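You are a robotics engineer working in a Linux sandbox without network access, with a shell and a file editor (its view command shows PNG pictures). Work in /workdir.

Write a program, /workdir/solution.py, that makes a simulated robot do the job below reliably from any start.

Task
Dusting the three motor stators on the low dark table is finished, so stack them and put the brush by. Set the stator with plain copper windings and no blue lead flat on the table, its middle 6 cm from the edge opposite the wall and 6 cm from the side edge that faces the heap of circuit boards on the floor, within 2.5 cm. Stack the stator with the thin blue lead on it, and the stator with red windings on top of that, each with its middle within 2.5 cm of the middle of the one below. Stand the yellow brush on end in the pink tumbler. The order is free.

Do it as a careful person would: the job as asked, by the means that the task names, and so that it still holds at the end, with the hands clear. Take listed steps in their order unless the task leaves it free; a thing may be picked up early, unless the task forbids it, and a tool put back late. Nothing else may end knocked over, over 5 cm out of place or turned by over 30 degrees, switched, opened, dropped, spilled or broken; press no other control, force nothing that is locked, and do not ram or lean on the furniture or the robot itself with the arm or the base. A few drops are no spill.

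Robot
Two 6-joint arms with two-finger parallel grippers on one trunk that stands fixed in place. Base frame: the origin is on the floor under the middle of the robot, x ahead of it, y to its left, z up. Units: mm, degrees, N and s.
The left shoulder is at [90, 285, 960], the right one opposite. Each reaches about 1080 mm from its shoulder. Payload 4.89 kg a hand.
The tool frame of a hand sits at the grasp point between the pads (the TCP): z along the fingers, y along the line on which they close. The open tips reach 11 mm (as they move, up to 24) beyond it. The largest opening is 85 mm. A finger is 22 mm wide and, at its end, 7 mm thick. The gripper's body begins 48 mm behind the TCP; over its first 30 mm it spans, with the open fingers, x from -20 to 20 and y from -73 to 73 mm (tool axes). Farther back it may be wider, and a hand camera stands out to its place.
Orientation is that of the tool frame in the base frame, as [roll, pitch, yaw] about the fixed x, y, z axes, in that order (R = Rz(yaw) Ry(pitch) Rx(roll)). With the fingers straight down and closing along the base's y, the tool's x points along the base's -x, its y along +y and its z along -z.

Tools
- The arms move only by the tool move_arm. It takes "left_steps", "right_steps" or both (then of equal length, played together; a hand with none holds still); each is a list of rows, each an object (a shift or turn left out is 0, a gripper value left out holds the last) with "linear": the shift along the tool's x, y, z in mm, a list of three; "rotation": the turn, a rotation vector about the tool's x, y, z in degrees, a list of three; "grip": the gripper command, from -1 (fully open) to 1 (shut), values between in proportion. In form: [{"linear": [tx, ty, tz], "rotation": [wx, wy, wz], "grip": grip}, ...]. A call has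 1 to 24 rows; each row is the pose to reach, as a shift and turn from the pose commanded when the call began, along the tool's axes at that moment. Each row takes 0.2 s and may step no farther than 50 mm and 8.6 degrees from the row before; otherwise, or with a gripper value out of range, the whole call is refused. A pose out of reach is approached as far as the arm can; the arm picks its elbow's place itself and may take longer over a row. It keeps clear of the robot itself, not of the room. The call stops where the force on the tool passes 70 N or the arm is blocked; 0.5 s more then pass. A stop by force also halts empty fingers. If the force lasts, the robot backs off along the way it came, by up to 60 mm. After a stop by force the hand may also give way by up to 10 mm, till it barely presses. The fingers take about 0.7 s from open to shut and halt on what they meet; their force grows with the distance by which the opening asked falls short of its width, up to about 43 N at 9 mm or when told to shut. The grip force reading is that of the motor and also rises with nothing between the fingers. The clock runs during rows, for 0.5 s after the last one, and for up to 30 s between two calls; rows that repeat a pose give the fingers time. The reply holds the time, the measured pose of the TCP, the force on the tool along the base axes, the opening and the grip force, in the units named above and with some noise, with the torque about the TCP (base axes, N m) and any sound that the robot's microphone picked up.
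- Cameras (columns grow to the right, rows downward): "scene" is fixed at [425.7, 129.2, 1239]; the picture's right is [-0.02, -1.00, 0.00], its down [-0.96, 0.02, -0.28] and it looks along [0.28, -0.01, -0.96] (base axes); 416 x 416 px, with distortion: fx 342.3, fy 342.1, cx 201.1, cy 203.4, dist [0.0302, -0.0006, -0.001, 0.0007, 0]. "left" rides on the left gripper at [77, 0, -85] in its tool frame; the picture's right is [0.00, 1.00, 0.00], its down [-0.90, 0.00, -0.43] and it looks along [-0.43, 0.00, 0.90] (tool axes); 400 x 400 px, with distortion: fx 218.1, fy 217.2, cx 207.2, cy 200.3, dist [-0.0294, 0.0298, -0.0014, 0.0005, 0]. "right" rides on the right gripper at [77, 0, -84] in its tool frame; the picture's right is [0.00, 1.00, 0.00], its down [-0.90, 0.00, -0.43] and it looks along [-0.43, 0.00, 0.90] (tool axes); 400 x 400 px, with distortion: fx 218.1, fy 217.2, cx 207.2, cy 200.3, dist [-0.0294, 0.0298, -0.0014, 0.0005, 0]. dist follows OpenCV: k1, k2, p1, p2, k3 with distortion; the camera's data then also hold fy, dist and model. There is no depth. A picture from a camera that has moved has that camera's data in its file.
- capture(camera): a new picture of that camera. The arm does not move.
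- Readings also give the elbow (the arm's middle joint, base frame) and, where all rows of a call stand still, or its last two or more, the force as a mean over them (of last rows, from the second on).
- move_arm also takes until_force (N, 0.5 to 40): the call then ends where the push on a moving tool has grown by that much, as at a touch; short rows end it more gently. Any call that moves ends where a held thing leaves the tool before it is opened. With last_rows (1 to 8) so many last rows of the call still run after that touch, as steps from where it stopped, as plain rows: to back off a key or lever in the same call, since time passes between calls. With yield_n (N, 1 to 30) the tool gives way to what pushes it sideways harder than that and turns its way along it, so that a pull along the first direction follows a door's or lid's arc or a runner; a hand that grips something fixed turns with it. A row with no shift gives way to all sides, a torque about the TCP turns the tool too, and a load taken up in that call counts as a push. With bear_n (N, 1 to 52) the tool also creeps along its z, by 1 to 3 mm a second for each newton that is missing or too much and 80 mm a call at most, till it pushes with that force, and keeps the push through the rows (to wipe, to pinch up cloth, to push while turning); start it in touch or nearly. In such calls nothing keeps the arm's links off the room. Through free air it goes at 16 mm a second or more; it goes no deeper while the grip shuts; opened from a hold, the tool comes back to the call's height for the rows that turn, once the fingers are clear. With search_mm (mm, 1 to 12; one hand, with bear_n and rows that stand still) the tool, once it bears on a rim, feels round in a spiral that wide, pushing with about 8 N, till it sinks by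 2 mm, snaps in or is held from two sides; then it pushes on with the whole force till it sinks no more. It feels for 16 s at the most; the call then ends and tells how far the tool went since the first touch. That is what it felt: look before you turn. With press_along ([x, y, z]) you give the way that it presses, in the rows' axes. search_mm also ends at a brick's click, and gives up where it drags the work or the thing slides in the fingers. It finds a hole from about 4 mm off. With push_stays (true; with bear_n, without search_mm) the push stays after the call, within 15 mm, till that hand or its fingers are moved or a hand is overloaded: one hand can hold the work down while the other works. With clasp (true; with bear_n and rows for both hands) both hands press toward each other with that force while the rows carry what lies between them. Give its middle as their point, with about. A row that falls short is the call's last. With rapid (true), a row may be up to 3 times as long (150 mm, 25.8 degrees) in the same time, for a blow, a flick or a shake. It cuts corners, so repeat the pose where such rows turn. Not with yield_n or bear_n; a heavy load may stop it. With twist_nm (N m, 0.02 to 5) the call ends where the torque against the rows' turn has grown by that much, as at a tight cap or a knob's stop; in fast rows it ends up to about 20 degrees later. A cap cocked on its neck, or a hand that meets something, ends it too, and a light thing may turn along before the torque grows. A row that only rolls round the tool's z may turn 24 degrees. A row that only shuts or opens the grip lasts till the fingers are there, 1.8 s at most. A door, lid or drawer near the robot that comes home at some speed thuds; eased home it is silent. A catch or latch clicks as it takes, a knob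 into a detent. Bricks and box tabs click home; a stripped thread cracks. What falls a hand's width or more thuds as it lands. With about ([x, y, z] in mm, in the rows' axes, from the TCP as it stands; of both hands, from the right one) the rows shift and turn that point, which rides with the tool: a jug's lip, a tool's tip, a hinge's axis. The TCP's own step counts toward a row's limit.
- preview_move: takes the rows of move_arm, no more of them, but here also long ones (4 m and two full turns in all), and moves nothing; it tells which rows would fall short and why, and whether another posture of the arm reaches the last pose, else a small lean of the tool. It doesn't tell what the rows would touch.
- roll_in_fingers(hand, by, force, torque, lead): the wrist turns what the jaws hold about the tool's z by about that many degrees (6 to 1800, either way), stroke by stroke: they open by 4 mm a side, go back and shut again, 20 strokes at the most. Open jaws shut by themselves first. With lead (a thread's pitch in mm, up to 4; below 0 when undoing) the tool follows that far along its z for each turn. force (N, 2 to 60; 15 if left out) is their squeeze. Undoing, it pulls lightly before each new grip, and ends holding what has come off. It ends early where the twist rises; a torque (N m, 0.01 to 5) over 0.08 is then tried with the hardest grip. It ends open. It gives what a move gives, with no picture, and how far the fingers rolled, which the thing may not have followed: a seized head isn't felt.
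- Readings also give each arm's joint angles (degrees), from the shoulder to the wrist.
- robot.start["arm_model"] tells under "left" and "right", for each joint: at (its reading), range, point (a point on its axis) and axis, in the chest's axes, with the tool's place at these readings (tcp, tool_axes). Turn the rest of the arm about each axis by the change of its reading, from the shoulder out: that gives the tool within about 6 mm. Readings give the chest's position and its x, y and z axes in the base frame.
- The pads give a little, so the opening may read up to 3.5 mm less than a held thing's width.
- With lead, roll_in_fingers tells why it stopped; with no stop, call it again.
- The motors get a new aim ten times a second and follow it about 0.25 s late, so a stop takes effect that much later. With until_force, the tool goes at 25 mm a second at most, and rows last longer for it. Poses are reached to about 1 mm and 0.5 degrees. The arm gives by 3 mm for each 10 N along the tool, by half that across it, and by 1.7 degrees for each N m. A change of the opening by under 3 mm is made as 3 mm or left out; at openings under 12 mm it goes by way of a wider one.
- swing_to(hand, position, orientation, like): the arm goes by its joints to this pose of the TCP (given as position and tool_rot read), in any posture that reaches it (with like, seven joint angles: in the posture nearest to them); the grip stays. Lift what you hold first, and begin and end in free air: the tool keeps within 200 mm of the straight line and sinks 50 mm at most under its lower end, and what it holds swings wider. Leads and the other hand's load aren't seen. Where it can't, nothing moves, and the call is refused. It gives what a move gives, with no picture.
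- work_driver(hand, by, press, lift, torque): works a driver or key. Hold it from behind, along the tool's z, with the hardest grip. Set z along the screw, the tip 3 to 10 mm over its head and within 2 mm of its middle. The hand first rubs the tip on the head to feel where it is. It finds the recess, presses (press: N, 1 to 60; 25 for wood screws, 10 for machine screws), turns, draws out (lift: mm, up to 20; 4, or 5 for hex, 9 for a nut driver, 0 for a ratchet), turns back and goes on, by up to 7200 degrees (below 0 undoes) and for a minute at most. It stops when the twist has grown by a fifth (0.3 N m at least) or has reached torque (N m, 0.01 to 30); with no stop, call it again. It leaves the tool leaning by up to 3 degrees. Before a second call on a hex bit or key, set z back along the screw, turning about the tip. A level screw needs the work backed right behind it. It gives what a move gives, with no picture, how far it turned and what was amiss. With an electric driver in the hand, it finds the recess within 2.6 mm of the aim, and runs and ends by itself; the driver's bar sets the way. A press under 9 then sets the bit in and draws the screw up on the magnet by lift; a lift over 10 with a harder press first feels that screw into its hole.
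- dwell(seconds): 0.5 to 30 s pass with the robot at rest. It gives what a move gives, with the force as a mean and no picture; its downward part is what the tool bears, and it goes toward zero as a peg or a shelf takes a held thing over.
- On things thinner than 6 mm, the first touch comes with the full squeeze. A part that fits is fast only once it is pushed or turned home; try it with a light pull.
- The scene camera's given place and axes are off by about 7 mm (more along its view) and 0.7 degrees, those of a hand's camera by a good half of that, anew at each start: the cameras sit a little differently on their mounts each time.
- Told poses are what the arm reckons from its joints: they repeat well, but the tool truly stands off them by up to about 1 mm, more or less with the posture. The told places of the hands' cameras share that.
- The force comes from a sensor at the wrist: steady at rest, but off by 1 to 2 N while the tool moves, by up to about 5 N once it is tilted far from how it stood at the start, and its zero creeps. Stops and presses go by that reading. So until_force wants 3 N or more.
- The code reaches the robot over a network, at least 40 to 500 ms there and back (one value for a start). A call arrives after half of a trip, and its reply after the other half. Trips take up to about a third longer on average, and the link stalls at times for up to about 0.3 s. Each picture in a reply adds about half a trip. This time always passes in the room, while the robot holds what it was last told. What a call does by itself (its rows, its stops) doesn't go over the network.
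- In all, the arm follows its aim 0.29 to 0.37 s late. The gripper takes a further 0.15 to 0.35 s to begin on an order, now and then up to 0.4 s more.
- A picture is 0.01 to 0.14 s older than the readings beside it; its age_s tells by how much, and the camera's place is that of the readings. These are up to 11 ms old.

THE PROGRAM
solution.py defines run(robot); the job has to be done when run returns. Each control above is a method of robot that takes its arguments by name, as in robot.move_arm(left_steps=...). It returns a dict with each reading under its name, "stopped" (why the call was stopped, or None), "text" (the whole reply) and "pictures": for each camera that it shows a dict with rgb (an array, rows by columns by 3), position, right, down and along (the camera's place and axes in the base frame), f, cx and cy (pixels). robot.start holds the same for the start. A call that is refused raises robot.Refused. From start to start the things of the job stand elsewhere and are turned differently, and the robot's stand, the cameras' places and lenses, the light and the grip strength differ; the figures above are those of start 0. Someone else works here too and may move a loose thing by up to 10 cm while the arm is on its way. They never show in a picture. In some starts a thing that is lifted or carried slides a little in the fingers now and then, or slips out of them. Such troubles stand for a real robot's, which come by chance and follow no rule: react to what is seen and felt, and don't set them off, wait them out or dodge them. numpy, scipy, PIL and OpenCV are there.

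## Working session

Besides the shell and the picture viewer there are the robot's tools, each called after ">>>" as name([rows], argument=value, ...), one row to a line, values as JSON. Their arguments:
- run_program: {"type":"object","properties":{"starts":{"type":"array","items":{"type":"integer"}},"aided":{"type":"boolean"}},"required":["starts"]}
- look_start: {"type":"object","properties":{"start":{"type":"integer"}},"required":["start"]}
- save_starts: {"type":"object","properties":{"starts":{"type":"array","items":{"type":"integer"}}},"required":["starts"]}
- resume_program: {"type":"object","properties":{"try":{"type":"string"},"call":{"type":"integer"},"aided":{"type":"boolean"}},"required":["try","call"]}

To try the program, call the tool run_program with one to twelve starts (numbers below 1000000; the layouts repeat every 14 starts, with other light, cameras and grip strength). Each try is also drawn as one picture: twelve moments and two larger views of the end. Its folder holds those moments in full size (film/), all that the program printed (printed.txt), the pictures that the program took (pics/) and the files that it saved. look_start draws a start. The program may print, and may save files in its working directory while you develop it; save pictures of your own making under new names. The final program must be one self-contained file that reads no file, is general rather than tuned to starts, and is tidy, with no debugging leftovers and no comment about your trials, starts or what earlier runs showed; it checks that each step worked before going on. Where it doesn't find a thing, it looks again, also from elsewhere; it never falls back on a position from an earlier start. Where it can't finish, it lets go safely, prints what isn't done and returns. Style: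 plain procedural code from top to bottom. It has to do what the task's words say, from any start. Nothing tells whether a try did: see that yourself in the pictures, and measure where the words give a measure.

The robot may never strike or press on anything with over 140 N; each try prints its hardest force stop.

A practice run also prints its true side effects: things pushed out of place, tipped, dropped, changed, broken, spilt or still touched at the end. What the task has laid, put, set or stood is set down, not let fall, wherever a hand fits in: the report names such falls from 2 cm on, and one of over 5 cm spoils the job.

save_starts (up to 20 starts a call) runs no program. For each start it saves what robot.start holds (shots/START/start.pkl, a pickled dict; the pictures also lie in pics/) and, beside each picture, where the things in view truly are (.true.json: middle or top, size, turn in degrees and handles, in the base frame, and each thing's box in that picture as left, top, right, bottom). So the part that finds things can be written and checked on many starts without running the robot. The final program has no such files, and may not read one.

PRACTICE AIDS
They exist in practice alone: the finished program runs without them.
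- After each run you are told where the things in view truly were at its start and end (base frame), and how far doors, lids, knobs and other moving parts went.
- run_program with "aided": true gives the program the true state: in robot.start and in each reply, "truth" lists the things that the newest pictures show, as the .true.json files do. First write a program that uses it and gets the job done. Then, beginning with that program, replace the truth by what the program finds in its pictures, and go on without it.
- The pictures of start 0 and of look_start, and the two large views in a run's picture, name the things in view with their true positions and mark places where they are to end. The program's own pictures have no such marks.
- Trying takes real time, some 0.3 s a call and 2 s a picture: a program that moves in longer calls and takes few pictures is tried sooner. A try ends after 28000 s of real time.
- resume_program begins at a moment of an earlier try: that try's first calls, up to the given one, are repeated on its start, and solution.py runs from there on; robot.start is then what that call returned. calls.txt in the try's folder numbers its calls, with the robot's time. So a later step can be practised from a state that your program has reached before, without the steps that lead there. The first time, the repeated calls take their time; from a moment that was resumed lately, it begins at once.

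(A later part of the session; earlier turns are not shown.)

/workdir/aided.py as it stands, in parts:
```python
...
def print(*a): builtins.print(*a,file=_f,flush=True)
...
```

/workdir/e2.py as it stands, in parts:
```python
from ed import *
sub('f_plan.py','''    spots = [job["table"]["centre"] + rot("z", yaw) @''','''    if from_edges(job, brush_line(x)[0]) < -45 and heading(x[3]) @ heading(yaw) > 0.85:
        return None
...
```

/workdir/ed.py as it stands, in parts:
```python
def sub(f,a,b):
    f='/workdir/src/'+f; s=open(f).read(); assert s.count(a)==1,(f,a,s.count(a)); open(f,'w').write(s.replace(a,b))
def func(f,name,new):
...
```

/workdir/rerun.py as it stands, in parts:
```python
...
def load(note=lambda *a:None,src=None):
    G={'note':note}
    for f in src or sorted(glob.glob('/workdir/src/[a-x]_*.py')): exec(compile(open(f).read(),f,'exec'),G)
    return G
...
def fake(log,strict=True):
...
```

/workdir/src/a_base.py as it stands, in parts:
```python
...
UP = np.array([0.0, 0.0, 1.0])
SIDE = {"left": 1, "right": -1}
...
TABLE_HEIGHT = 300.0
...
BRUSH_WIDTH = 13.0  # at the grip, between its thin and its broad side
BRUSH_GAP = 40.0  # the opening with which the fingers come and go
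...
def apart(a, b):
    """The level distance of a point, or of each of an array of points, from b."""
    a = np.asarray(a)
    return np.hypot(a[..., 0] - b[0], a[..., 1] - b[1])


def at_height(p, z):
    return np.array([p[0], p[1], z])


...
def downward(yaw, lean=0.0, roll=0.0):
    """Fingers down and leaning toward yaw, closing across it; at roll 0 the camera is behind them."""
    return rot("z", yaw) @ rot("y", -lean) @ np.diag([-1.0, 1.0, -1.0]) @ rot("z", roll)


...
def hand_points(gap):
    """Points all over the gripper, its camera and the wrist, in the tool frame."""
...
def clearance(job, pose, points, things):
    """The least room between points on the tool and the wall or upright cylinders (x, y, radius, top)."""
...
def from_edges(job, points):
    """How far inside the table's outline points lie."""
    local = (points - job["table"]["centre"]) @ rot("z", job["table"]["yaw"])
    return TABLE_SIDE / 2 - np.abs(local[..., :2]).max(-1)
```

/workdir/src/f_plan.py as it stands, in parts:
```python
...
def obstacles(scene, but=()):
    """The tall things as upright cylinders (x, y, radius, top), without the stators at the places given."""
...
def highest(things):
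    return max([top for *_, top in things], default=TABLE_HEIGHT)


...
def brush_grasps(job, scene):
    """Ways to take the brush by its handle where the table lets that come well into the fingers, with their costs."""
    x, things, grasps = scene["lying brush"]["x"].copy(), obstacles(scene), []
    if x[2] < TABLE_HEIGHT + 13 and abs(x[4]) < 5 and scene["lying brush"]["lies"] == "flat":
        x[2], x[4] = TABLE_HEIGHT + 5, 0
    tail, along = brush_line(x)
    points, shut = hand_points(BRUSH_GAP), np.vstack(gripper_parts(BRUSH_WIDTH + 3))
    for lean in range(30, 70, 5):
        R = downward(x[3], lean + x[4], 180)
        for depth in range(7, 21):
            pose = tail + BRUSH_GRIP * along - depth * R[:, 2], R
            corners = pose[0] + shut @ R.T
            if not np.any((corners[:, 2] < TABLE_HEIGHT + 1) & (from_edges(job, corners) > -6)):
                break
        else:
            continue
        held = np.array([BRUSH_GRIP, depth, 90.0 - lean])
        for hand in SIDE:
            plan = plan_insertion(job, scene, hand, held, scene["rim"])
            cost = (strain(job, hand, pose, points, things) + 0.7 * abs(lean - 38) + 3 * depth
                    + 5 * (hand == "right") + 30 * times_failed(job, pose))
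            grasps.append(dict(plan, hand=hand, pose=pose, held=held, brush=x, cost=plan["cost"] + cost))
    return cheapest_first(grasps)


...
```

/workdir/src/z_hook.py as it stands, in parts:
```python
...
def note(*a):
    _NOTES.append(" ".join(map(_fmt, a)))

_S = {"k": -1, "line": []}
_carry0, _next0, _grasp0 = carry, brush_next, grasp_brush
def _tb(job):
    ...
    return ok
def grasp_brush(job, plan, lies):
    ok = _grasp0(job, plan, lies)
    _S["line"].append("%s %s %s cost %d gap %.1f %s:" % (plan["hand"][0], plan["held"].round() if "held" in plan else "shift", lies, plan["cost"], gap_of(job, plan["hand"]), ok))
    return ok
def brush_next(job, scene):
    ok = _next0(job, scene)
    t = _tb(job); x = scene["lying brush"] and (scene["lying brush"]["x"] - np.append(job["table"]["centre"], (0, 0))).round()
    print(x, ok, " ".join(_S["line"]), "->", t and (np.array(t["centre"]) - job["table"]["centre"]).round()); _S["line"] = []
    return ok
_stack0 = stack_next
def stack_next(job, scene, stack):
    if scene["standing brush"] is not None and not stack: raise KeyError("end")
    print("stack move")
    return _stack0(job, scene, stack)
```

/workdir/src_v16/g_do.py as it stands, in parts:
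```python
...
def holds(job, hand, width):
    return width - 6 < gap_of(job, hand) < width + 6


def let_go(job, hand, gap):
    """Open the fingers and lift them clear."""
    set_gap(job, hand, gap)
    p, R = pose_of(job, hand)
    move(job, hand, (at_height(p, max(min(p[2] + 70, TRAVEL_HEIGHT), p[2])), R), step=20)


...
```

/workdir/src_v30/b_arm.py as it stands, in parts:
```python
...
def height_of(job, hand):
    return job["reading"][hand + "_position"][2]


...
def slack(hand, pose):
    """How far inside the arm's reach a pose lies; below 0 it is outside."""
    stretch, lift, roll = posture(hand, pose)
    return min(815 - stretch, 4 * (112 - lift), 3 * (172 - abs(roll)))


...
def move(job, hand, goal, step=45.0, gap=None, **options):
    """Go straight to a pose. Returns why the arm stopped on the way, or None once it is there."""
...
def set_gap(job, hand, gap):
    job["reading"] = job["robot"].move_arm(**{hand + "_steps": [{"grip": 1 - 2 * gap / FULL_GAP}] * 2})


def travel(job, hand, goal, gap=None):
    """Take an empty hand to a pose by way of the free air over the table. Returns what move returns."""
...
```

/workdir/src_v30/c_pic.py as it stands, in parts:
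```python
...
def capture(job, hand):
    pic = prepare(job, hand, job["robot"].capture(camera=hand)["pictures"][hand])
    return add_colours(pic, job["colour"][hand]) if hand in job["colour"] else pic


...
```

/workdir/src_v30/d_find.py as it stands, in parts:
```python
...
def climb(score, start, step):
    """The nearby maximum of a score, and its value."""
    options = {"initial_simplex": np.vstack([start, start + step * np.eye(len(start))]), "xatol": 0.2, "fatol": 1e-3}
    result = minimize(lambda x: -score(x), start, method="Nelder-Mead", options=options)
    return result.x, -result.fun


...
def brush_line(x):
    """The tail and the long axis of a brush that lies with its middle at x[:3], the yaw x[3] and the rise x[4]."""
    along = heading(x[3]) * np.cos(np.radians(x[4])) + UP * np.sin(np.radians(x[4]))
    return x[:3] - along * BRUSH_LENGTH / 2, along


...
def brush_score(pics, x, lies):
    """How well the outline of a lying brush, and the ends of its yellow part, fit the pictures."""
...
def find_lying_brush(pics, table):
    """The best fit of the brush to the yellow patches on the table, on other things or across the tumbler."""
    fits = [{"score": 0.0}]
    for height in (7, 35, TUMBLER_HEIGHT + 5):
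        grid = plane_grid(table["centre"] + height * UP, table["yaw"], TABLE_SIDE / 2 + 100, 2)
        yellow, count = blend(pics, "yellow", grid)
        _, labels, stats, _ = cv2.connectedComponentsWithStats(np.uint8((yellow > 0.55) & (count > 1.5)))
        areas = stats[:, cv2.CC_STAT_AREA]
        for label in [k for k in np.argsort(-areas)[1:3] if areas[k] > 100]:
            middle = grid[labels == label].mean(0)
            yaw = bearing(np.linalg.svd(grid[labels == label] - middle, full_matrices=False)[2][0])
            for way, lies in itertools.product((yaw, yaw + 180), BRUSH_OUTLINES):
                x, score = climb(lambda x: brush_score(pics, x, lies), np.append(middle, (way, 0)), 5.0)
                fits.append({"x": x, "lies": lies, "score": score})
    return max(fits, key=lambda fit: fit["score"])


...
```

View /workdir/runs/031_start7/film.png

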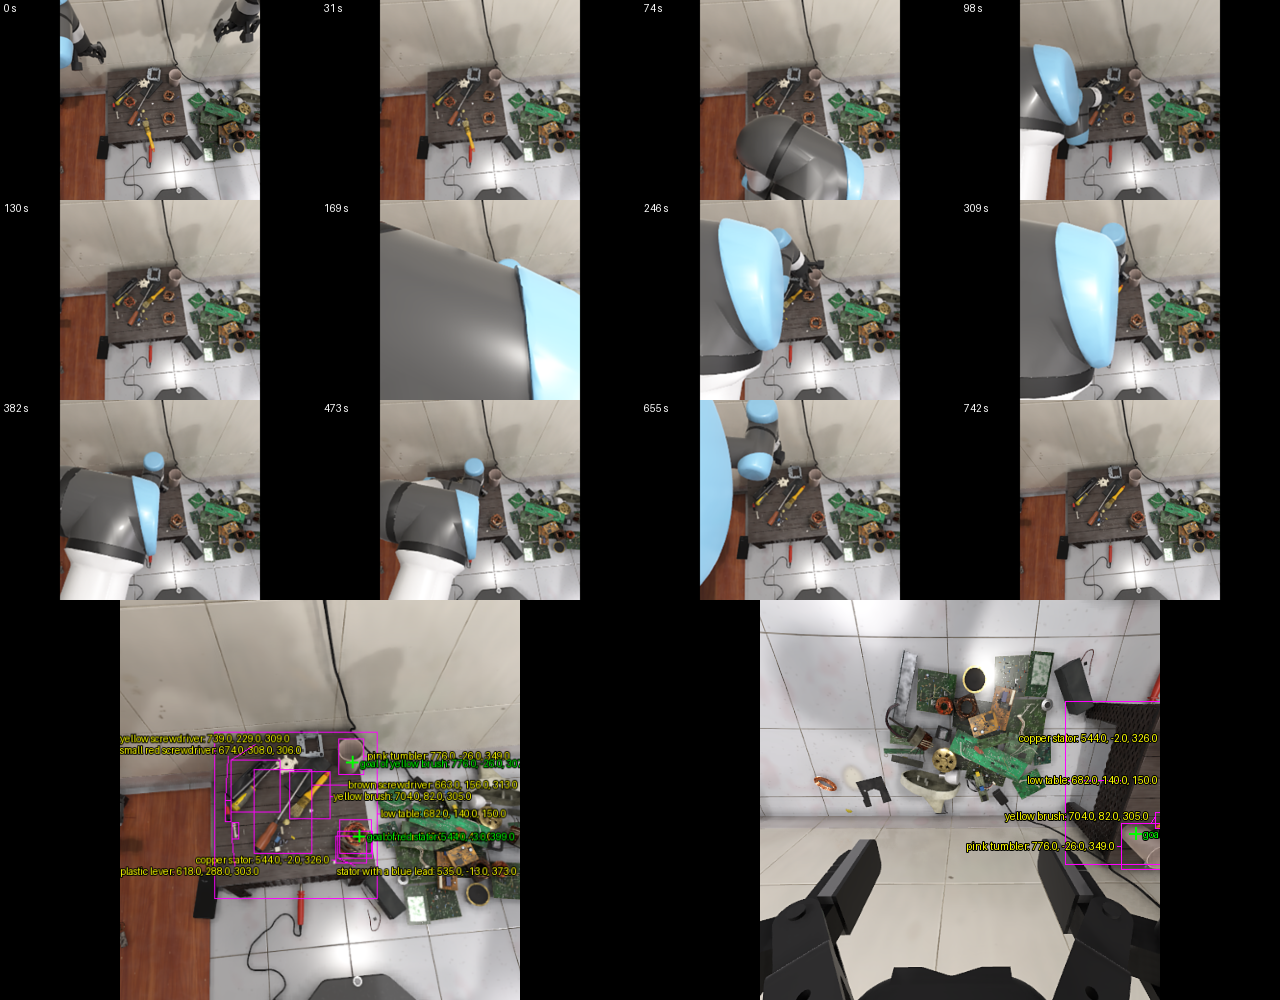

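```bash
cd /workdir && cat slips.py | head -30; for d in runs/*_start*; do if [ -f $d/log.pkl ] && [ -f $d/notes.txt ]; then n=$(grep -c 'left the tool' $d/notes.txt); [ $n -gt 0 ] && echo $d $n; fi; done; cat > q2.py <<'E'
import pickle,sys,numpy as np
log=pickle.load(open(sys.argv[1]+'/log.pkl','rb'))
for i,(n,k,r) in enumerate(log):
    if r.get('stopped') and sys.argv[2] in r['stopped']:
        for j in range(i-int(sys.argv[3]),i+1):
            n,k,r=log[j]
            if n!='move_arm': continue
            h='left' if 'left_steps' in k else 'right'
            print(j,r['t'],len(k[h+'_steps']),np.round(r[h+'_position']),np.round(r[h+'_tool_rot']),'F',np.round(r[h+'_contact_force'],1),np.round(r[h+'_ft_torque'],2),'gap',r[h+'_finger_gap'],r[h+'_finger_force'],(r.get('stopped') or '')[:50])
        print()
E
python3 q2.py runs/031_start1 'left the tool' 4
```

```text
import pickle,glob,re,sys
for d in sorted(glob.glob(sys.argv[1])):
    try:
        log=pickle.load(open(d+'/log.pkl','rb'))
        if log[0][0]!='start': continue
    except Exception: continue
    prev=None
    for i,(n,kw,r) in enumerate(log):
        if n=='move_arm':
            if r.get('stopped') and 'left the tool' in r['stopped']:
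                h=list(kw)[0].split('_')[0]
                print(d,i,r['stopped'][:18],len(kw[h+'_steps']),prev[h+'_position'],prev[h+'_finger_gap'],'->',r[h+'_position'],r[h+'_finger_gap'])
            prev=r
runs/011_start0 1
runs/012_start12 1
runs/013_start107 1
runs/014_start1 2
runs/031_start1 4
84 188.5 13 [630.  18. 332.] [-180.    0. -146.] F [0.1 0.3 0.6] [-0.04  0.03  0.01] gap 85.1 0.1 
85 190.2 2 [631.  18. 333.] [-180.    0. -146.] F [ 0.8 -1.   4.8] [0.08 0.21 0.02] gap 61.9 19.9 
87 192.2 3 [630.  18. 376.] [ 180.   -0. -146.] F [ 0.1 -0.1  0.2] [0.01 0.03 0.01] gap 48.3 0.1 stopped in row 3 (left hand): the held thing left 

226 470.2 2 [748.  18. 332.] [-180.   -0.  174.] F [ 0.7 -1.2  0.7] [-0.02  0.06  0.03] gap 56.2 19.5 
228 472.2 3 [747.  19. 376.] [180.  -0. 174.] F [ 0.4  0.5 -3.3] [-0.09  0.03  0.01] gap 56.2 19.4 
230 475.2 7 [664.  59. 378.] [-180.    0. -141.] F [1.1 0.4 0.2] [-0.07  0.16  0.01] gap 42.6 0.1 stopped in row 7 (left hand): the held thing left 

251 522.2 13 [704. -69. 322.] [180. -30.  94.] F [1.  1.8 0.2] [-0.26  0.07  0.06] gap 39.5 0.1 
252 524.1 2 [704. -70. 323.] [180. -30.  94.] F [1.7 2.5 2. ] [-0.17  0.03  0.01] gap 16.7 19.6 
253 525.4 2 [703. -69. 343.] [-180.  -29.   94.] F [ 0.4  2.8 -1.5] [-0.31  0.02  0.05] gap 16.7 20.5 
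254 526.9 3 [749. -66. 344.] [-180.  -30.   94.] F [ 0.1  1.6 -0.7] [-0.19 -0.03 -0.01] gap 0.0 16.7 stopped in row 3 (right hand): the held thing left

351 730.6 2 [662.  84. 331.] [-180.  -12.  150.] F [ 0.  -0.3  0.1] [-0.04  0.08  0.04] gap 55.9 20.0 
353 732.5 3 [662.  83. 377.] [-180.  -12.  150.] F [ 0.   0.3 -4.2] [-0.04  0.03  0.04] gap 55.9 19.9 
355 735.8 11 [652.  61. 378.] [ 180.  -12. -135.] F [0.5 0.8 0.1] [-0.12  0.09  0.04] gap 42.2 0.0 stopped in row 11 (left hand): the held thing left

422 866.1 2 [725. 221. 332.] [ 180.   -0. -128.] F [ 1.1  0.1 -0.1] [-0.07  0.09  0.02] gap 55.9 20.0 
424 868.0 3 [725. 221. 377.] [ 180.   -0. -128.] F [ 0.8  0.1 -2.9] [-0.02  0.12  0.01] gap 55.9 19.8 
426 870.4 8 [656.  94. 377.] [ 180.    0. -128.] F [ 0.9 -0.6  0.4] [0.08 0.15 0.  ] gap 42.6 0.0 stopped in row 6 (left hand): the held thing left 
```

```bash
cd /workdir && python3 q2.py runs/031_start7 'force on' 0 | grep . | cut -c1-150; grep -n 'hover\|shift' runs/031_start7/notes.txt; grep capture runs/031_start7/calls.txt | sed -n 44,56p
```

```text
93 193.6 17 [544.  -2. 333.] [ 180.    0. -172.] F [ 0.5  0.3 -3.9] [-0.03  0.07  0.01] gap 61.9 40.5 stopped in row 13 (left hand): the force on the 
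131 263.7 22 [550.   5. 381.] [-180.  -24. -128.] F [-1.1 -0.2 -2.3] [ 0.07 -0.22  0.06] gap 55.9 41.2 stopped in row 14 (left hand): the force on the
151 301.2 13 [715.  75. 332.] [180.   4. 130.] F [-0.2 -0.3  1.2] [ 0.05 -0.05  0.02] gap 40.0 0.3 stopped in row 13 (left hand): the force on the to
172 343.2 13 [718.  77. 332.] [-180.    4.  145.] F [-0.3  0.   1.2] [ 0.04 -0.03  0.02] gap 40.4 0.1 stopped in row 13 (left hand): the force on the 
193 386.3 13 [719.  76. 332.] [180.   5. 143.] F [0.2 0.3 1.5] [0.01 0.   0.  ] gap 40.8 0.4 stopped in row 13 (left hand): the force on the to
214 428.9 13 [720.  76. 332.] [-180.    4.  142.] F [0.2 0.2 1.7] [0.   0.01 0.  ] gap 40.0 0.0 stopped in row 13 (left hand): the force on the to
235 472.8 13 [719.  75. 332.] [-180.    4.  139.] F [0.1 0.1 1.4] [-0.05 -0.01  0.  ] gap 40.0 0.1 stopped in row 13 (left hand): the force on the to
294 586.3 22 [547.  -3. 427.] [-180.   -0. -128.] F [ 0.1  0.4 -2. ] [-0.04 -0.01 -0.01] gap 55.9 40.7 stopped in row 15 (left hand): the force on the
3:brush hover [1.8 1.1 0.0] 0.85
8:hover [0.4 0.5 0.0]
16:hover [-0.6 3.7 0.0]
23:shift plan left 0.00 [-179.9 -12.2 5.0]
24:brush hover [-0.6 -0.0 -1.5] 0.86
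26:shift plan left 30.0 [-179.9 -12.2 5.0]
27:brush hover [-1.0 -0.5 -2.0] 0.84
29:shift plan left 60.0 [-179.9 -12.2 5.0]
30:brush hover [-1.1 0.2 -1.6] 0.85
32:shift plan left 90.0 [-179.9 -12.2 5.0]
33:brush hover [-1.5 -0.1 -2.0] 0.84
35:shift plan left 120.0 [-179.9 -12.2 5.0]
36:brush hover [-0.9 0.1 -1.6] 0.84
38:shift plan left 90.0 [-179.9 -12.2 5.0]
39:brush hover [-1.3 -0.2 -1.4] 0.86
43:hover [-0.9 1.4 0.0]
136 271.8 s capture
138 275.2 s capture
140 277.8 s capture
142 280.1 s capture
144 282.6 s capture
146 286.1 s capture
150 297.6 s capture
157 312.8 s capture
159 316.4 s capture
161 318.9 s capture
163 321.2 s capture
165 323.7 s capture
167 327.0 s capture
```

```bash
cd /workdir && cat > q3.py <<'E'
import pickle,glob,re,sys,numpy as np,collections
S=collections.defaultdict(list)
for d in sorted(glob.glob('runs/*_start*')):
    try:
        log=pickle.load(open(d+'/log.pkl','rb'))
        if log[0][0]!='start': continue
    except Exception: continue
    f=[];ev=[];prev=None;lifts=0;was=False
    for i,(n,kw,r) in enumerate(log):
        if n=='move_arm' and 'left_finger_force' in r:
            h=list(kw)[0].split('_')[0]
            now=r[h+'_finger_force']>12 and r[h+'_finger_gap']>5
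            if now: f.append(r[h+'_finger_force'])
            lifts+=now and not was; was=now
            if r.get('stopped') and 'left the tool' in r['stopped'] and prev: ev.append('B' if prev[h+'_finger_gap']<30 else 'S')
            prev=r
    if f: S[int(d.split('start')[1])].append((d[5:8],np.median(f),lifts,''.join(ev)))
for k in sorted(S):
    print(k,'F%.0f'%np.median([x[1] for x in S[k]]),'lifts',sum(x[2] for x in S[k]),' '.join(x[0]+x[3] for x in S[k] if x[3]),end=' | ')
E
python3 q3.py
```

```text
0 F43 lifts 29 011S | 1 F20 lifts 32 014SS 015B 030B 031SSBSS | 2 F28 lifts 20  | 3 F38 lifts 25  | 4 F30 lifts 12  | 5 F39 lifts 22  | 6 F40 lifts 14  | 7 F41 lifts 12  | 8 F23 lifts 4  | 9 F25 lifts 28 031B | 10 F32 lifts 4  | 11 F25 lifts 4  | 12 F33 lifts 5 012S | 13 F41 lifts 4  | 100 F28 lifts 4  | 101 F21 lifts 4  | 102 F35 lifts 4  | 103 F33 lifts 4  | 104 F38 lifts 4  | 105 F41 lifts 4  | 106 F34 lifts 4  | 107 F42 lifts 5 013S | 108 F38 lifts 4  | 109 F35 lifts 4  | 110 F28 lifts 4  | 111 F24 lifts 11  | 112 F30 lifts 4  | 113 F25 lifts 4  | 114 F45 lifts 4  | 115 F35 lifts 7  | 116 F25 lifts 4  | 117 F28 lifts 6  | 118 F40 lifts 4  | 119 F26 lifts 4  | 120 F43 lifts 4  | 121 F43 lifts 4  | 125 F23 lifts 5  | 211 F37 lifts 3  | 
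```

```bash
cd /workdir && python3 -c "
from PIL import Image
a=Image.open('runs/031_start7/pics/150_left.png').resize((800,800),Image.LANCZOS); a.save('v/q.png')"
```

```text
Traceback (most recent call last):
  File "<string>", line 3, in <module>
    a=Image.open('runs/031_start7/pics/150_left.png').resize((800,800),Image.LANCZOS); a.save('v/q.png')
      ~~~~~~~~~~^^^^^^^^^^^^^^^^^^^^^^^^^^^^^^^^^^^^^
FileNotFoundError: [Errno 2] No such file or directory: 'runs/031_start7/pics/150_left.png'
```

View /workdir/v/q.png

```text
The path /workdir/v/q.png does not exist. Please provide a valid path.
```

```bash
cd /workdir && python3 -c "
import pickle
from PIL import Image
log=pickle.load(open('runs/031_start7/log.pkl','rb'))
Image.fromarray(log[150][2]['pictures']['left']['rgb']).resize((800,800),Image.LANCZOS).save('v/q.png')"
```

```text
(no output)
```

View /workdir/v/q.png

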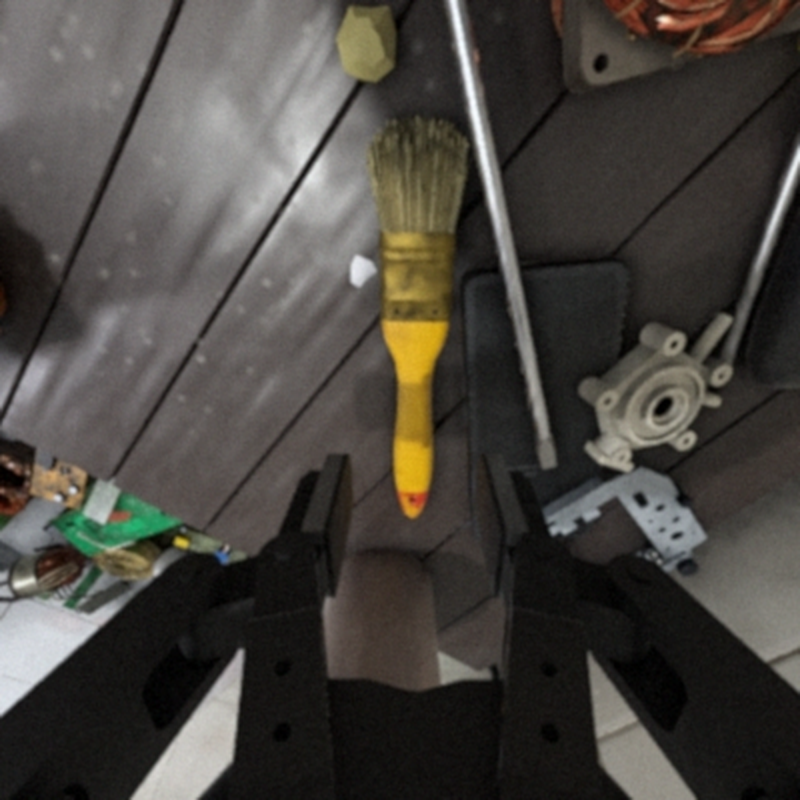

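```bash
cd /workdir && cat > e3.py <<'E'
from ed import *
sub('f_plan.py','''    x, things, grasps = scene["lying brush"]["x"].copy(), obstacles(scene), []
    if x[2] < TABLE_HEIGHT + 13 and abs(x[4]) < 5 and scene["lying brush"]["lies"] == "flat":
        x[2], x[4] = TABLE_HEIGHT + 5, 0
''','''    x, things, grasps = scene["lying brush"]["x"], obstacles(scene), []
''')
sub('f_plan.py','range(7, 21)','range(7, 15)')
sub('d_find.py','''                fits.append({"x": x, "lies": lies, "score": score})
''','''                if lies == "flat" and x[2] < TABLE_HEIGHT + 13 and abs(x[4]) < 5:
                    x[2], x[4] = TABLE_HEIGHT + 5, 0
                fits.append({"x": x, "lies": lies, "score": score})
''')
func('g_do.py','grasp_brush','''
def grasp_brush(job, plan, lies):
    """Grip the handle of a brush that is still where it was seen. Returns whether it is in the fingers.

    If a finger lands on something beside the handle, the fingers come down once more, barely open.
    """
    hand, (p, R), x = plan["hand"], plan["pose"], plan["brush"]
    if travel(job, hand, (p + 45 * UP, R), BRUSH_GAP):
        return False
    pic = capture(job, hand)
    shift, score = climb(lambda d: brush_score([pic], x + (d[0], d[1], 0, d[2], 0), lies), np.zeros(3), 3.0)
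    note("brush hover", shift, score)
    if score < 0.45 or np.abs(shift).max() > 9:
        return False
    if move(job, hand, (p, R), step=4, until_force=4) and height_of(job, hand) > p[2] + 3:
        p = p + (at_height(shift, 0) @ R[:, 1]) * R[:, 1]
        move(job, hand, (at_height(p, height_of(job, hand) + 5), R), gap=BRUSH_WIDTH + 8)
        move(job, hand, (p, R), step=2, until_force=4)
        note("narrow", height_of(job, hand) - p[2])
    if height_of(job, hand) < p[2] + 4:
        set_gap(job, hand, 0)
        if holds(job, hand, BRUSH_WIDTH):
            return True
    job["failed grasps"].append(plan["pose"])
    let_go(job, hand, BRUSH_GAP)
    return False
''')
E
python3 e3.py; (cat src/hook_plain.txt; sed -e 's/@K@/{648:7, 638:7, 549:7, 650:8, 550:8, 764:3, 597:7}/' -e 's/@D@/7/' src/hook_drop2.txt) > src/z_hook.py && sh build.sh && python3 -c "import solution"
```

```text
(no output)
```

>>> run_program(starts=[1,2,3,4,5,7], aided=true)

```text
start 1: the program ran to its end; ended at 346 s after 152 calls; force stops 0; side effects: none; picture: runs/032_start1/film.png
truly, at the start (base frame, mm): copper stator middle [632.0, 16.0, 326.0], turned 124.0 degrees; low table middle [732.0, 140.0, 150.0], turned -90.0 degrees; stator with a blue lead middle [737.0, 1.0, 324.0], turned -98.0 degrees; red stator middle [725.0, 221.0, 319.0], turned -128.0 degrees; yellow brush middle [544.0, 133.0, 305.0], turned 12.0 degrees; pink tumbler middle [868.0, -30.0, 349.0], turned -10.0 degrees; plastic lever middle [668.0, 288.0, 303.0], turned 7.0 degrees; small red screwdriver middle [724.0, 308.0, 306.0], turned 8.0 degrees; brown screwdriver middle [716.0, 161.0, 313.0], turned -32.0 degrees; yellow screwdriver middle [788.0, 228.0,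 309.0], turned -45.0 degrees; white capacitor middle [608.0, 182.0, 303.0], turned -82.0 degrees; small dark blue capacitor middle [648.0, 177.0, 305.0], turned -20.0 degrees; pale blue box capacitor middle [633.0, 181.0, 302.0], turned -38.0 degrees; small dark blue capacitor middle [625.0, 173.0, 303.0], turned -15.0 degrees; small black capacitor middle [627.0, 165.0, 303.0], turned 7.0 degrees; ceramic resistor middle [657.0, 168.0, 302.0], turned 2.0 degrees
truly, at the end (base frame, mm): copper stator middle [632.0, 16.0, 326.0], turned 124.0 degrees; low table middle [732.0, 140.0, 150.0], turned -90.0 degrees; stator with a blue lead middle [737.0, 1.0, 324.0], turned -98.0 degrees; red stator middle [725.0, 221.0, 319.0], turned -128.0 degrees; yellow brush middle [885.0, -31.0, 381.0], turned -172.0 degrees; pink tumbler middle [867.0, -30.0, 349.0], turned -10.0 degrees; plastic lever middle [668.0, 288.0, 303.0], turned 7.0 degrees; small red screwdriver middle [724.0, 308.0, 306.0], turned 8.0 degrees
[-188.   -9.    5.   12.    0.] True r [32.  7. 60.] flat cost 39 gap 16.3 True: DROP7 -> [ 29. -22.  18.]
[ 25. -24.  22. 213. -14.] True l shift flat cost 0 gap 39.9 False: -> [ 30. -23.  18.]
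[ 26. -25.  20. 213. -14.] True l shift flat cost 30 gap 14.4 True: -> [-182.  -21.    5.]
[-183.  -21.    5.   -0.    0.] True r [32.  7. 60.] flat cost 39 gap 16.3 True: -> [ 155. -172.   81.]
Not done: the copper stator is not in its place in the stack
Not done: the blue stator is not in its place in the stack
Not done: the red stator is not in its place in the stack
Not done: the job was broken off (KeyError('end'))

start 2: the program ran to its end; ended at 508 s after 256 calls; force stops 0; side effects: none; picture: runs/032_start2/film.png
truly, at the start (base frame, mm): copper stator middle [645.0, -7.0, 326.0], turned -56.0 degrees; low table middle [732.0, 140.0, 150.0], turned -90.0 degrees; stator with a blue lead middle [737.0, 1.0, 324.0], turned -98.0 degrees; red stator middle [725.0, 221.0, 319.0], turned -128.0 degrees; yellow brush middle [544.0, 133.0, 305.0], turned 12.0 degrees; pink tumbler middle [870.0, -20.0, 349.0], turned -90.0 degrees; brown screwdriver middle [716.0, 161.0, 313.0], turned -32.0 degrees; plastic lever middle [668.0, 288.0, 303.0], turned 7.0 degrees; small dark blue capacitor middle [648.0, 177.0, 305.0], turned -20.0 degrees; pale blue box capacitor middle [633.0, 181.0, 302.0], turned -38.0 degrees; white capacitor middle [608.0, 182.0, 303.0], turned -82.0 degrees; small dark blue capacitor middle [625.0, 173.0, 303.0], turned -15.0 degrees; small red screwdriver middle [724.0, 308.0, 306.0], turned 8.0 degrees; yellow screwdriver middle [788.0, 228.0, 309.0], turned -45.0 degrees; ceramic resistor middle [657.0, 168.0, 302.0], turned 2.0 degrees; beige plastic scrap middle [678.0, 156.0, 304.0], turned -70.0 degrees
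truly, at the end (base frame, mm): copper stator middle [590.0, 3.0, 326.0], turned -56.0 degrees; low table middle [732.0, 140.0, 150.0], turned -90.0 degrees; stator with a blue lead middle [580.0, -10.0, 373.0], turned -128.0 degrees; red stator middle [589.0, 0.0, 413.0], turned -128.0 degrees; yellow brush middle [883.0, -26.0, 384.0], turned 144.0 degrees; pink tumbler middle [868.0, -19.0, 349.0], turned -90.0 degrees; plastic lever middle [668.0, 288.0, 303.0], turned 7.0 degrees; small red screwdriver middle [724.0, 308.0, 306.0], turned 8.0 degrees
[-189.   -9.    5.   12.    0.] True l [32.  7. 50.] flat cost 30 gap 16.0 True: DROP7 -> [-56. -97.  12.]
[-58. -94.  17. 118.   3.] False  -> [-56. -97.  12.]
[-56. -95.  17. 118.   2.] False  -> [-56. -97.  12.]
stack move
[-58. -94.  17. 118.   3.] False  -> [-56. -97.  12.]
stack move
[-58. -94.  17. 118.   3.] True l shift on edge cost 121 gap 8.8 True: -> [-183.  -11.   10.]
[-188.   -9.   14.   -0.   11.] True l [32.  7. 60.] on edge cost 207 gap 9.6 True: -> [ 153. -169.   84.]
stack move

start 3: the program ran to its end; ended at 819 s after 369 calls; force stops 0; side effects: driver yellow was pushed out of place; picture: runs/032_start3/film.png
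truly, at the start (base frame, mm): copper stator middle [619.0, -70.0, 326.0], turned 93.0 degrees; low table middle [732.0, 90.0, 150.0], turned -90.0 degrees; stator with a blue lead middle [760.0, -66.0, 324.0], turned -2.0 degrees; red stator middle [725.0, 171.0, 319.0], turned -128.0 degrees; yellow brush middle [544.0, 83.0, 305.0], turned 12.0 degrees; pink tumbler middle [870.0, -70.0, 349.0], turned -90.0 degrees; small red screwdriver middle [724.0, 258.0, 306.0], turned 8.0 degrees; adapter cord middle [928.0, -116.0, 391.0]; plastic lever middle [668.0, 238.0, 303.0], turned 7.0 degrees; yellow screwdriver middle [788.0, 178.0, 309.0], turned -45.0 degrees; brown screwdriver middle [716.0, 111.0, 313.0], turned -32.0 degrees; remote control middle [814.0, 190.0, 311.0], turned -49.0 degrees; small dark blue capacitor middle [648.0, 127.0, 305.0], turned -20.0 degrees; pale blue box capacitor middle [633.0, 131.0, 302.0], turned -38.0 degrees
truly, at the end (base frame, mm): copper stator middle [593.0, -53.0, 326.0], turned 92.0 degrees; low table middle [732.0, 90.0, 150.0], turned -90.0 degrees; stator with a blue lead middle [606.0, -41.0, 373.0], turned 43.0 degrees; red stator middle [595.0, -49.0, 413.0], turned 142.0 degrees; yellow brush middle [627.0, 20.0, 305.0], turned -16.0 degrees; pink tumbler middle [870.0, -70.0, 349.0], turned -90.0 degrees
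[-188.   -8.    5.   12.    0.] True r [32.  7. 55.] flat cost 25 gap 16.5 True: DROP7 -> [12. 35. 22.]
[ 13.  37.  25. 233.  -6.] False  -> [12. 35. 22.]
[ 12.  34.  24. 233.  -7.] False  -> [12. 35. 22.]
stack move
[ 12.  37.  24. 232.  -6.] False  -> [12. 35. 22.]
stack move
[ 13.  37.  24. 233.  -6.] False  -> [12. 35. 22.]
stack move
[ 13.  37.  24. 233.  -6.] False  -> [12. 35. 22.]
stack move
[ 13.  37.  25. 233.  -6.] False  -> [12. 35. 22.]
stack move
[ 13.  37.  24. 233.  -6.] True l shift flat cost 0 gap 39.9 False: -> [14. 34. 19.]
[ 15.  36.  20. 231.   1.] True l shift flat cost 30 gap 14.7 True: -> [-179.  -12.    5.]
[-179.   -9.    5.    1.    0.] True r [32.  7. 55.] flat cost 25 gap 40.5 False: -> [-134.  -50.    5.]
[-104.  -71.    5.  -17.    0.] False  -> [-105.  -73.    5.]
[-104.  -74.    5.  -17.    0.] False  -> [-105.  -73.    5.]
[-104.  -71.    5.  -17.    0.] False  -> [-105.  -73.    5.]
[-104.  -74.    5.  -17.    0.] False  -> [-105.  -73.    5.]
Not done: the brush does not stand in the tumbler

start 4: the program ran to its end; ended at 526 s after 240 calls; force stops 0; side effects: none; picture: runs/032_start4/film.png
truly, at the start (base frame, mm): copper stator middle [633.0, 17.0, 326.0], turned 105.0 degrees; low table middle [732.0, 140.0, 150.0], turned -90.0 degrees; stator with a blue lead middle [737.0, 1.0, 324.0], turned -98.0 degrees; red stator middle [725.0, 221.0, 319.0], turned -128.0 degrees; yellow brush middle [544.0, 133.0, 305.0], turned 12.0 degrees; pink tumbler middle [870.0, -20.0, 349.0], turned -90.0 degrees; brown screwdriver middle [716.0, 161.0, 313.0], turned -32.0 degrees; plastic lever middle [668.0, 288.0, 303.0], turned 7.0 degrees; white capacitor middle [608.0, 182.0, 303.0], turned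 -82.0 degrees; pale blue box capacitor middle [633.0, 181.0, 302.0], turned -38.0 degrees; small red screwdriver middle [724.0, 308.0, 306.0], turned 8.0 degrees; ceramic resistor middle [657.0, 168.0, 302.0], turned 2.0 degrees; yellow screwdriver middle [788.0, 228.0, 309.0], turned -45.0 degrees; beige plastic scrap middle [678.0, 156.0, 304.0], turned -70.0 degrees; remote control middle [814.0, 240.0, 311.0], turned -49.0 degrees; white plastic scrap middle [562.0, 41.0, 301.0], turned -80.0 degrees
truly, at the end (base frame, mm): copper stator middle [595.0, -3.0, 326.0], turned 106.0 degrees; low table middle [732.0, 140.0, 150.0], turned -90.0 degrees; stator with a blue lead middle [587.0, -11.0, 373.0], turned -128.0 degrees; red stator middle [597.0, 0.0, 413.0], turned -127.0 degrees; yellow brush middle [783.0, 60.0, 305.0], turned 135.0 degrees; pink tumbler middle [870.0, -20.0, 349.0], turned -90.0 degrees; plastic lever middle [668.0, 288.0, 303.0], turned 7.0 degrees; small red screwdriver middle [724.0, 308.0, 306.0], turned 8.0 degrees
[-188.   -9.    5.   12.    0.] True l [32.  7. 50.] flat cost 34 gap 16.3 True: DROP8 -> [ 51. -80.   5.]
[ 52. -80.   5. 134.   0.] False  -> [ 51. -80.   5.]
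[ 53. -79.   5. 135.   0.] False  -> [ 51. -80.   5.]
stack move
[ 52. -80.   5. 135.   0.] False  -> [ 51. -80.   5.]
stack move
[ 53. -80.   5. 135.   0.] False  -> [ 51. -80.   5.]
stack move
[ 53. -80.   5. 135.   0.] False  -> [ 51. -80.   5.]
[ 53. -79.   5. 135.   0.] False  -> [ 51. -80.   5.]
[ 52. -80.   5. 135.   0.] False  -> [ 51. -80.   5.]
[ 53. -79.   5. 135.   0.] False  -> [ 51. -80.   5.]
Not done: the brush does not stand in the tumbler

start 5: the program ran to its end; ended at 588 s after 254 calls; force stops 0; side effects: none; picture: runs/032_start5/film.png
truly, at the start (base frame, mm): copper stator middle [567.0, -17.0, 326.0], turned 151.0 degrees; low table middle [682.0, 140.0, 150.0], turned -90.0 degrees; stator with a blue lead middle [687.0, 1.0, 324.0], turned -98.0 degrees; red stator middle [675.0, 221.0, 319.0], turned -128.0 degrees; yellow brush middle [494.0, 133.0, 305.0], turned 12.0 degrees; pink tumbler middle [820.0, -20.0, 349.0], turned -90.0 degrees; plastic lever middle [618.0, 288.0, 303.0], turned 7.0 degrees; brown screwdriver middle [666.0, 161.0, 313.0], turned -32.0 degrees; small red screwdriver middle [674.0, 308.0, 306.0], turned 8.0 degrees; yellow screwdriver middle [738.0, 228.0, 309.0], turned -45.0 degrees; small dark blue capacitor middle [598.0, 177.0, 305.0], turned -20.0 degrees; white capacitor middle [558.0, 182.0, 303.0], turned -82.0 degrees; pale blue box capacitor middle [583.0, 181.0, 302.0], turned -38.0 degrees; small dark blue capacitor middle [575.0, 173.0, 303.0], turned -15.0 degrees; small black capacitor middle [577.0, 165.0, 303.0], turned 7.0 degrees; ceramic resistor middle [607.0, 168.0, 302.0], turned 2.0 degrees
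truly, at the end (base frame, mm): copper stator middle [543.0, -2.0, 326.0], turned 152.0 degrees; low table middle [682.0, 140.0, 150.0], turned -90.0 degrees; stator with a blue lead middle [532.0, -11.0, 373.0], turned -129.0 degrees; red stator middle [541.0, 1.0, 413.0], turned -128.0 degrees; yellow brush middle [837.0, -27.0, 382.0], turned 160.0 degrees; pink tumbler middle [820.0, -20.0, 349.0], turned -90.0 degrees; plastic lever middle [618.0, 288.0, 303.0], turned 7.0 degrees; small red screwdriver middle [674.0, 308.0, 306.0], turned 8.0 degrees; yellow screwdriver middle [738.0, 228.0, 309.0], turned -45.0 degrees; brown screwdriver middle [666.0, 161.0, 313.0], turned -32.0 degrees
[-187.   -9.    5.   12.    0.] True l [32.  7. 55.] flat cost 20 gap 16.4 True: DROP8 -> [ 33. -82.   5.]
[ 33. -83.   5. 154.   0.] False  -> [ 33. -82.   5.]
[ 34. -82.   5. 154.   0.] False  -> [ 33. -82.   5.]
stack move
[ 33. -83.   5. 154.   0.] False  -> [ 33. -82.   5.]
stack move
[ 33. -83.   5. 154.   0.] True l shift flat cost 0 gap 14.8 True: -> [-180.  -12.    5.]
[-181.  -13.    5.    0.    0.] True l [32.  7. 60.] flat cost 26 gap 16.4 True: -> [ 157. -167.   82.]
stack move

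start 7: the program ran to its end; ended at 501 s after 253 calls; force stops 0; side effects: none; picture: runs/032_start7/film.png
truly, at the start (base frame, mm): copper stator middle [570.0, 29.0, 326.0], turned -171.0 degrees; low table middle [682.0, 140.0, 150.0], turned -90.0 degrees; stator with a blue lead middle [687.0, 1.0, 324.0], turned -98.0 degrees; red stator middle [675.0, 221.0, 319.0], turned -128.0 degrees; yellow brush middle [494.0, 133.0, 305.0], turned 12.0 degrees; pink tumbler middle [776.0, -26.0, 349.0], turned -163.0 degrees; adapter cord middle [878.0, -66.0, 391.0]; yellow screwdriver middle [738.0, 228.0, 309.0], turned -45.0 degrees; small red screwdriver middle [674.0, 308.0, 306.0], turned 8.0 degrees; remote control middle [764.0, 240.0, 311.0], turned -49.0 degrees; plastic lever middle [618.0, 288.0, 303.0], turned 7.0 degrees; brown screwdriver middle [666.0, 161.0, 313.0], turned -32.0 degrees; pump cover middle [783.0, 143.0, 311.0], turned -75.0 degrees; small dark blue capacitor middle [598.0, 177.0, 305.0], turned -20.0 degrees; beige plastic scrap middle [628.0, 156.0, 304.0], turned -70.0 degrees; ceramic resistor middle [607.0, 168.0, 302.0], turned 2.0 degrees
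truly, at the end (base frame, mm): copper stator middle [544.0, -3.0, 326.0], turned -171.0 degrees; low table middle [682.0, 140.0, 150.0], turned -90.0 degrees; stator with a blue lead middle [534.0, -13.0, 373.0], turned -128.0 degrees; red stator middle [544.0, -4.0, 413.0], turned -128.0 degrees; yellow brush middle [798.0, -38.0, 382.0], turned 158.0 degrees; pink tumbler middle [781.0, -30.0, 349.0], turned -167.0 degrees; plastic lever middle [618.0, 288.0, 303.0], turned 7.0 degrees; small red screwdriver middle [674.0, 308.0, 306.0], turned 8.0 degrees; yellow screwdriver middle [738.0, 228.0, 309.0], turned -45.0 degrees; brown screwdriver middle [666.0, 161.0, 313.0], turned -32.0 degrees
[-189.   -8.    5.   12.    0.] True l [32.  7. 55.] flat cost 18 gap 16.3 True: DROP7 -> [ 36. -75.   8.]
[ 37. -75.   5. 123.   0.] False  -> [ 36. -75.   8.]
[ 36. -73.   5. 123.   0.] False  -> [ 36. -75.   8.]
stack move
[ 37. -75.   5. 123.   0.] False  -> [ 36. -75.   8.]
stack move
[ 37. -75.   5. 123.   0.] True l shift flat cost 11 gap 13.9 True: -> [-180.  -12.    5.]
[-181.  -13.    5.   -2.    0.] True l [32.  7. 60.] flat cost 23 gap 16.3 True: -> [ 115. -177.   82.]
stack move
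```

```bash
cd /workdir && cat > grab.py <<'E'
import pickle,sys,rerun,os,io,contextlib
from multiprocessing import Pool
def one(d):
    G={}; exec(compile(open(d+'/solution.py').read(),'sol','exec'),G); out=[]
    bn=G['brush_next']
    strip=lambda job:{k:v for k,v in job.items() if k not in('robot',)}
    def b(job,scene):
        j=strip(job); j['reading']={k:v for k,v in j['reading'].items() if k!='pictures'}
        out.append(pickle.dumps((d,j,scene))); return bn(job,scene)
    G['brush_next']=b
    try:
        with contextlib.redirect_stdout(io.StringIO()): G['_inner_run'](rerun.fake(pickle.load(open(d+'/log.pkl','rb'))))
    except rerun.Diverged as e: print(d,'diverged',e)
    return [pickle.loads(o) for o in out]
if __name__=='__main__':
    with Pool(4) as p: R=sum(p.map(one,sys.argv[2:]),[])
    pickle.dump(R,open(sys.argv[1],'wb')); print(len(R))
E
nproc; time python3 grab.py bs.pkl runs/031_start* runs/032_start*
```

```text
2
99
real	7m13.599s
user	14m11.945s
sys	0m7.412s
```

```bash
cd /workdir && cat > tshift.py <<'E'
import pickle,numpy as np,rerun,itertools
G=rerun.load(lambda *a:None); globals().update(G); R=pickle.load(open('bs.pkl','rb'))
np.set_printoptions(precision=0,suppress=True); last=None
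for n,(d,job,scene) in enumerate(R):
    if scene['lying brush'] is None: continue
    x=scene['lying brush']['x']; c=job['table']['centre']
    if from_edges(job,brush_line(x)[0])<-45: continue
    key=(d,len(scene['stators']),tuple(int(apart(s['centre'],job['goal'])<20) for s in scene['stators'].values()))
    if key==last: continue
    last=key
    things=obstacles(scene); pts=hand_points(BRUSH_GAP); top=highest(things)+45; s=''
    for hand,roll in itertools.product(SIDE,(0,180)):
        (tail,along),Rm=brush_line(x),downward(x[3],x[4],roll); pose=(tail+62*along-20.5*Rm[:,2],Rm)
        down=(c+(-198,0,25),downward(0,0,roll))
        s+=' %s%d room %d/%d slack %d/%d/%d'%(hand[0],roll,clearance(job,pose,pts,things),clearance(job,down,pts,things),slack(hand,pose),slack(hand,down),slack(hand,(at_height(down[0],top),down[1])))
    print(n,d[5:],(x-np.append(c,(0,0)))[[0,1,3]],s)
E
python3 tshift.py
```

```text
1 031_start1 [ -32. -152.   96.]  l0 room -10/53 slack 36/87/151 l180 room -10/53 slack 36/25/25 r0 room -10/53 slack 52/57/121 r180 room -10/53 slack 52/57/94
5 031_start1 [ -32. -152.   96.]  l0 room -11/45 slack 38/87/151 l180 room -11/45 slack 38/25/25 r0 room -11/45 slack 52/57/121 r180 room -11/45 slack 52/57/94
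12 031_start2 [-110.  -39.   12.]  l0 room 18/82 slack 83/87/151 l180 room 18/70 slack 65/24/24 r0 room 18/82 slack 52/57/121 r180 room 18/70 slack 41/57/94
15 031_start3 [-135.  -41.    2.]  l0 room 24/71 slack 81/86/150 l180 room 24/71 slack 52/39/39 r0 room 24/71 slack 68/68/130 r180 room 24/71 slack 63/68/84
18 031_start4 [ -38. -116.   89.]  l0 room -24/53 slack 49/87/151 l180 room -24/53 slack 49/25/25 r0 room -24/53 slack 46/57/121 r180 room -24/53 slack 46/57/93
20 031_start4 [ -38. -116.   89.]  l0 room -25/45 slack 49/87/151 l180 room -25/45 slack 49/25/25 r0 room -25/45 slack 46/57/121 r180 room -25/45 slack 46/57/93
21 031_start4 [ -38. -116.   89.]  l0 room 1/40 slack 50/87/151 l180 room 1/40 slack 50/25/25 r0 room 1/40 slack 46/57/121 r180 room 1/40 slack 46/57/93
28 031_start5 [ -75. -142.   79.]  l0 room -33/40 slack 69/86/170 l180 room -33/40 slack 69/30/30 r0 room -33/40 slack 75/67/146 r180 room -33/40 slack 75/67/101
33 031_start6 [-144.  -75.   -1.]  l0 room 10/76 slack 83/87/151 l180 room 10/71 slack 38/24/24 r0 room 10/76 slack 67/57/120 r180 room 10/71 slack 67/57/93
36 031_start7 [ 22. -52. 130.]  l0 room -11/42 slack 59/86/151 l180 room -11/42 slack 59/30/30 r0 room -11/42 slack 2/67/130 r180 room -11/42 slack 2/67/101
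38 031_start7 [ 22. -52. 130.]  l0 room -11/47 slack 59/86/151 l180 room -11/47 slack 59/30/30 r0 room -11/47 slack 3/67/130 r180 room -11/47 slack 3/67/101
39 031_start7 [ 21. -51. 130.]  l0 room 8/43 slack 60/86/151 l180 room 46/43 slack 60/30/30 r0 room 8/43 slack 3/67/130 r180 room 46/43 slack 3/67/101
46 031_start7 [ 22. -57. 138.]  l0 room 8/47 slack 51/86/170 l180 room 38/47 slack 59/30/30 r0 room 8/47 slack 7/67/146 r180 room 38/47 slack 7/67/101
51 031_start9 [ 59. -81. 154.]  l0 room 0/69 slack 12/84/150 l180 room 0/69 slack 56/12/12 r0 room 0/69 slack -26/53/117 r180 room 0/69 slack -26/53/110
55 032_start1 [ 25. -24. 213.]  l0 room 20/53 slack 55/87/151 l180 room 20/53 slack 55/25/25 r0 room 20/53 slack -28/57/121 r180 room 20/53 slack -28/57/94
59 032_start2 [-58. -94. 118.]  l0 room -20/81 slack 62/87/151 l180 room -20/71 slack 62/24/24 r0 room -20/81 slack 51/57/121 r180 room -20/71 slack 51/57/94
61 032_start2 [-58. -94. 118.]  l0 room -9/43 slack 63/87/151 l180 room -9/43 slack 63/24/24 r0 room -9/43 slack 51/57/121 r180 room -9/43 slack 51/57/94
62 032_start2 [-58. -94. 118.]  l0 room -3/40 slack 63/87/151 l180 room -3/40 slack 63/24/24 r0 room -3/40 slack 51/57/121 r180 room -3/40 slack 51/57/94
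65 032_start3 [ 13.  37. 233.]  l0 room -14/70 slack 64/86/150 l180 room -14/70 slack 64/39/39 r0 room -14/70 slack -34/68/130 r180 room -14/70 slack -34/68/84
67 032_start3 [ 12.  37. 232.]  l0 room -15/46 slack 64/86/150 l180 room -15/46 slack 64/39/39 r0 room -15/46 slack -33/68/130 r180 room -15/46 slack -33/68/84
68 032_start3 [ 13.  37. 233.]  l0 room -15/43 slack 64/86/150 l180 room -15/43 slack 64/39/39 r0 room -15/43 slack -34/68/130 r180 room -15/43 slack -34/68/84
71 032_start3 [ 13.  37. 233.]  l0 room 117/42 slack 64/86/167 l180 room 98/42 slack 64/39/39 r0 room 117/42 slack -36/68/146 r180 room 98/42 slack -36/68/84
79 032_start4 [ 52. -80. 134.]  l0 room -11/53 slack -13/87/151 l180 room -11/53 slack -13/25/25 r0 room -11/53 slack -41/57/121 r180 room -11/53 slack -41/57/93
81 032_start4 [ 52. -80. 135.]  l0 room -11/48 slack -14/87/151 l180 room -11/48 slack -14/25/25 r0 room -11/48 slack -42/57/121 r180 room -11/48 slack -42/57/93
82 032_start4 [ 53. -80. 135.]  l0 room -2/44 slack -15/87/151 l180 room 22/44 slack -15/25/25 r0 room -2/44 slack -42/57/121 r180 room 22/44 slack -42/57/93
83 032_start4 [ 53. -80. 135.]  l0 room -2/44 slack -15/87/168 l180 room 22/44 slack -15/25/25 r0 room -2/44 slack -42/57/136 r180 room 22/44 slack -42/57/93
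88 032_start5 [ 33. -83. 154.]  l0 room -22/66 slack -2/86/151 l180 room -22/66 slack 45/30/30 r0 room -22/66 slack 5/67/130 r180 room -22/66 slack 5/67/102
90 032_start5 [ 33. -83. 154.]  l0 room -22/47 slack -2/86/151 l180 room -22/47 slack 45/30/30 r0 room -22/47 slack 5/67/130 r180 room -22/47 slack 5/67/102
91 032_start5 [ 33. -83. 154.]  l0 room -2/41 slack -3/86/151 l180 room 33/41 slack 45/30/30 r0 room -2/41 slack 4/67/130 r180 room 33/41 slack 4/67/102
94 032_start7 [ 37. -75. 123.]  l0 room -22/42 slack 44/86/151 l180 room -22/42 slack 44/30/30 r0 room -22/42 slack 3/67/130 r180 room -22/42 slack 3/67/101
96 032_start7 [ 37. -75. 123.]  l0 room -21/47 slack 44/86/151 l180 room -21/47 slack 44/30/30 r0 room -21/47 slack 3/67/130 r180 room -21/47 slack 3/67/101
97 032_start7 [ 37. -75. 123.]  l0 room -2/43 slack 44/86/151 l180 room 12/43 slack 44/30/30 r0 room -2/43 slack 4/67/130 r180 room 12/43 slack 4/67/101
```

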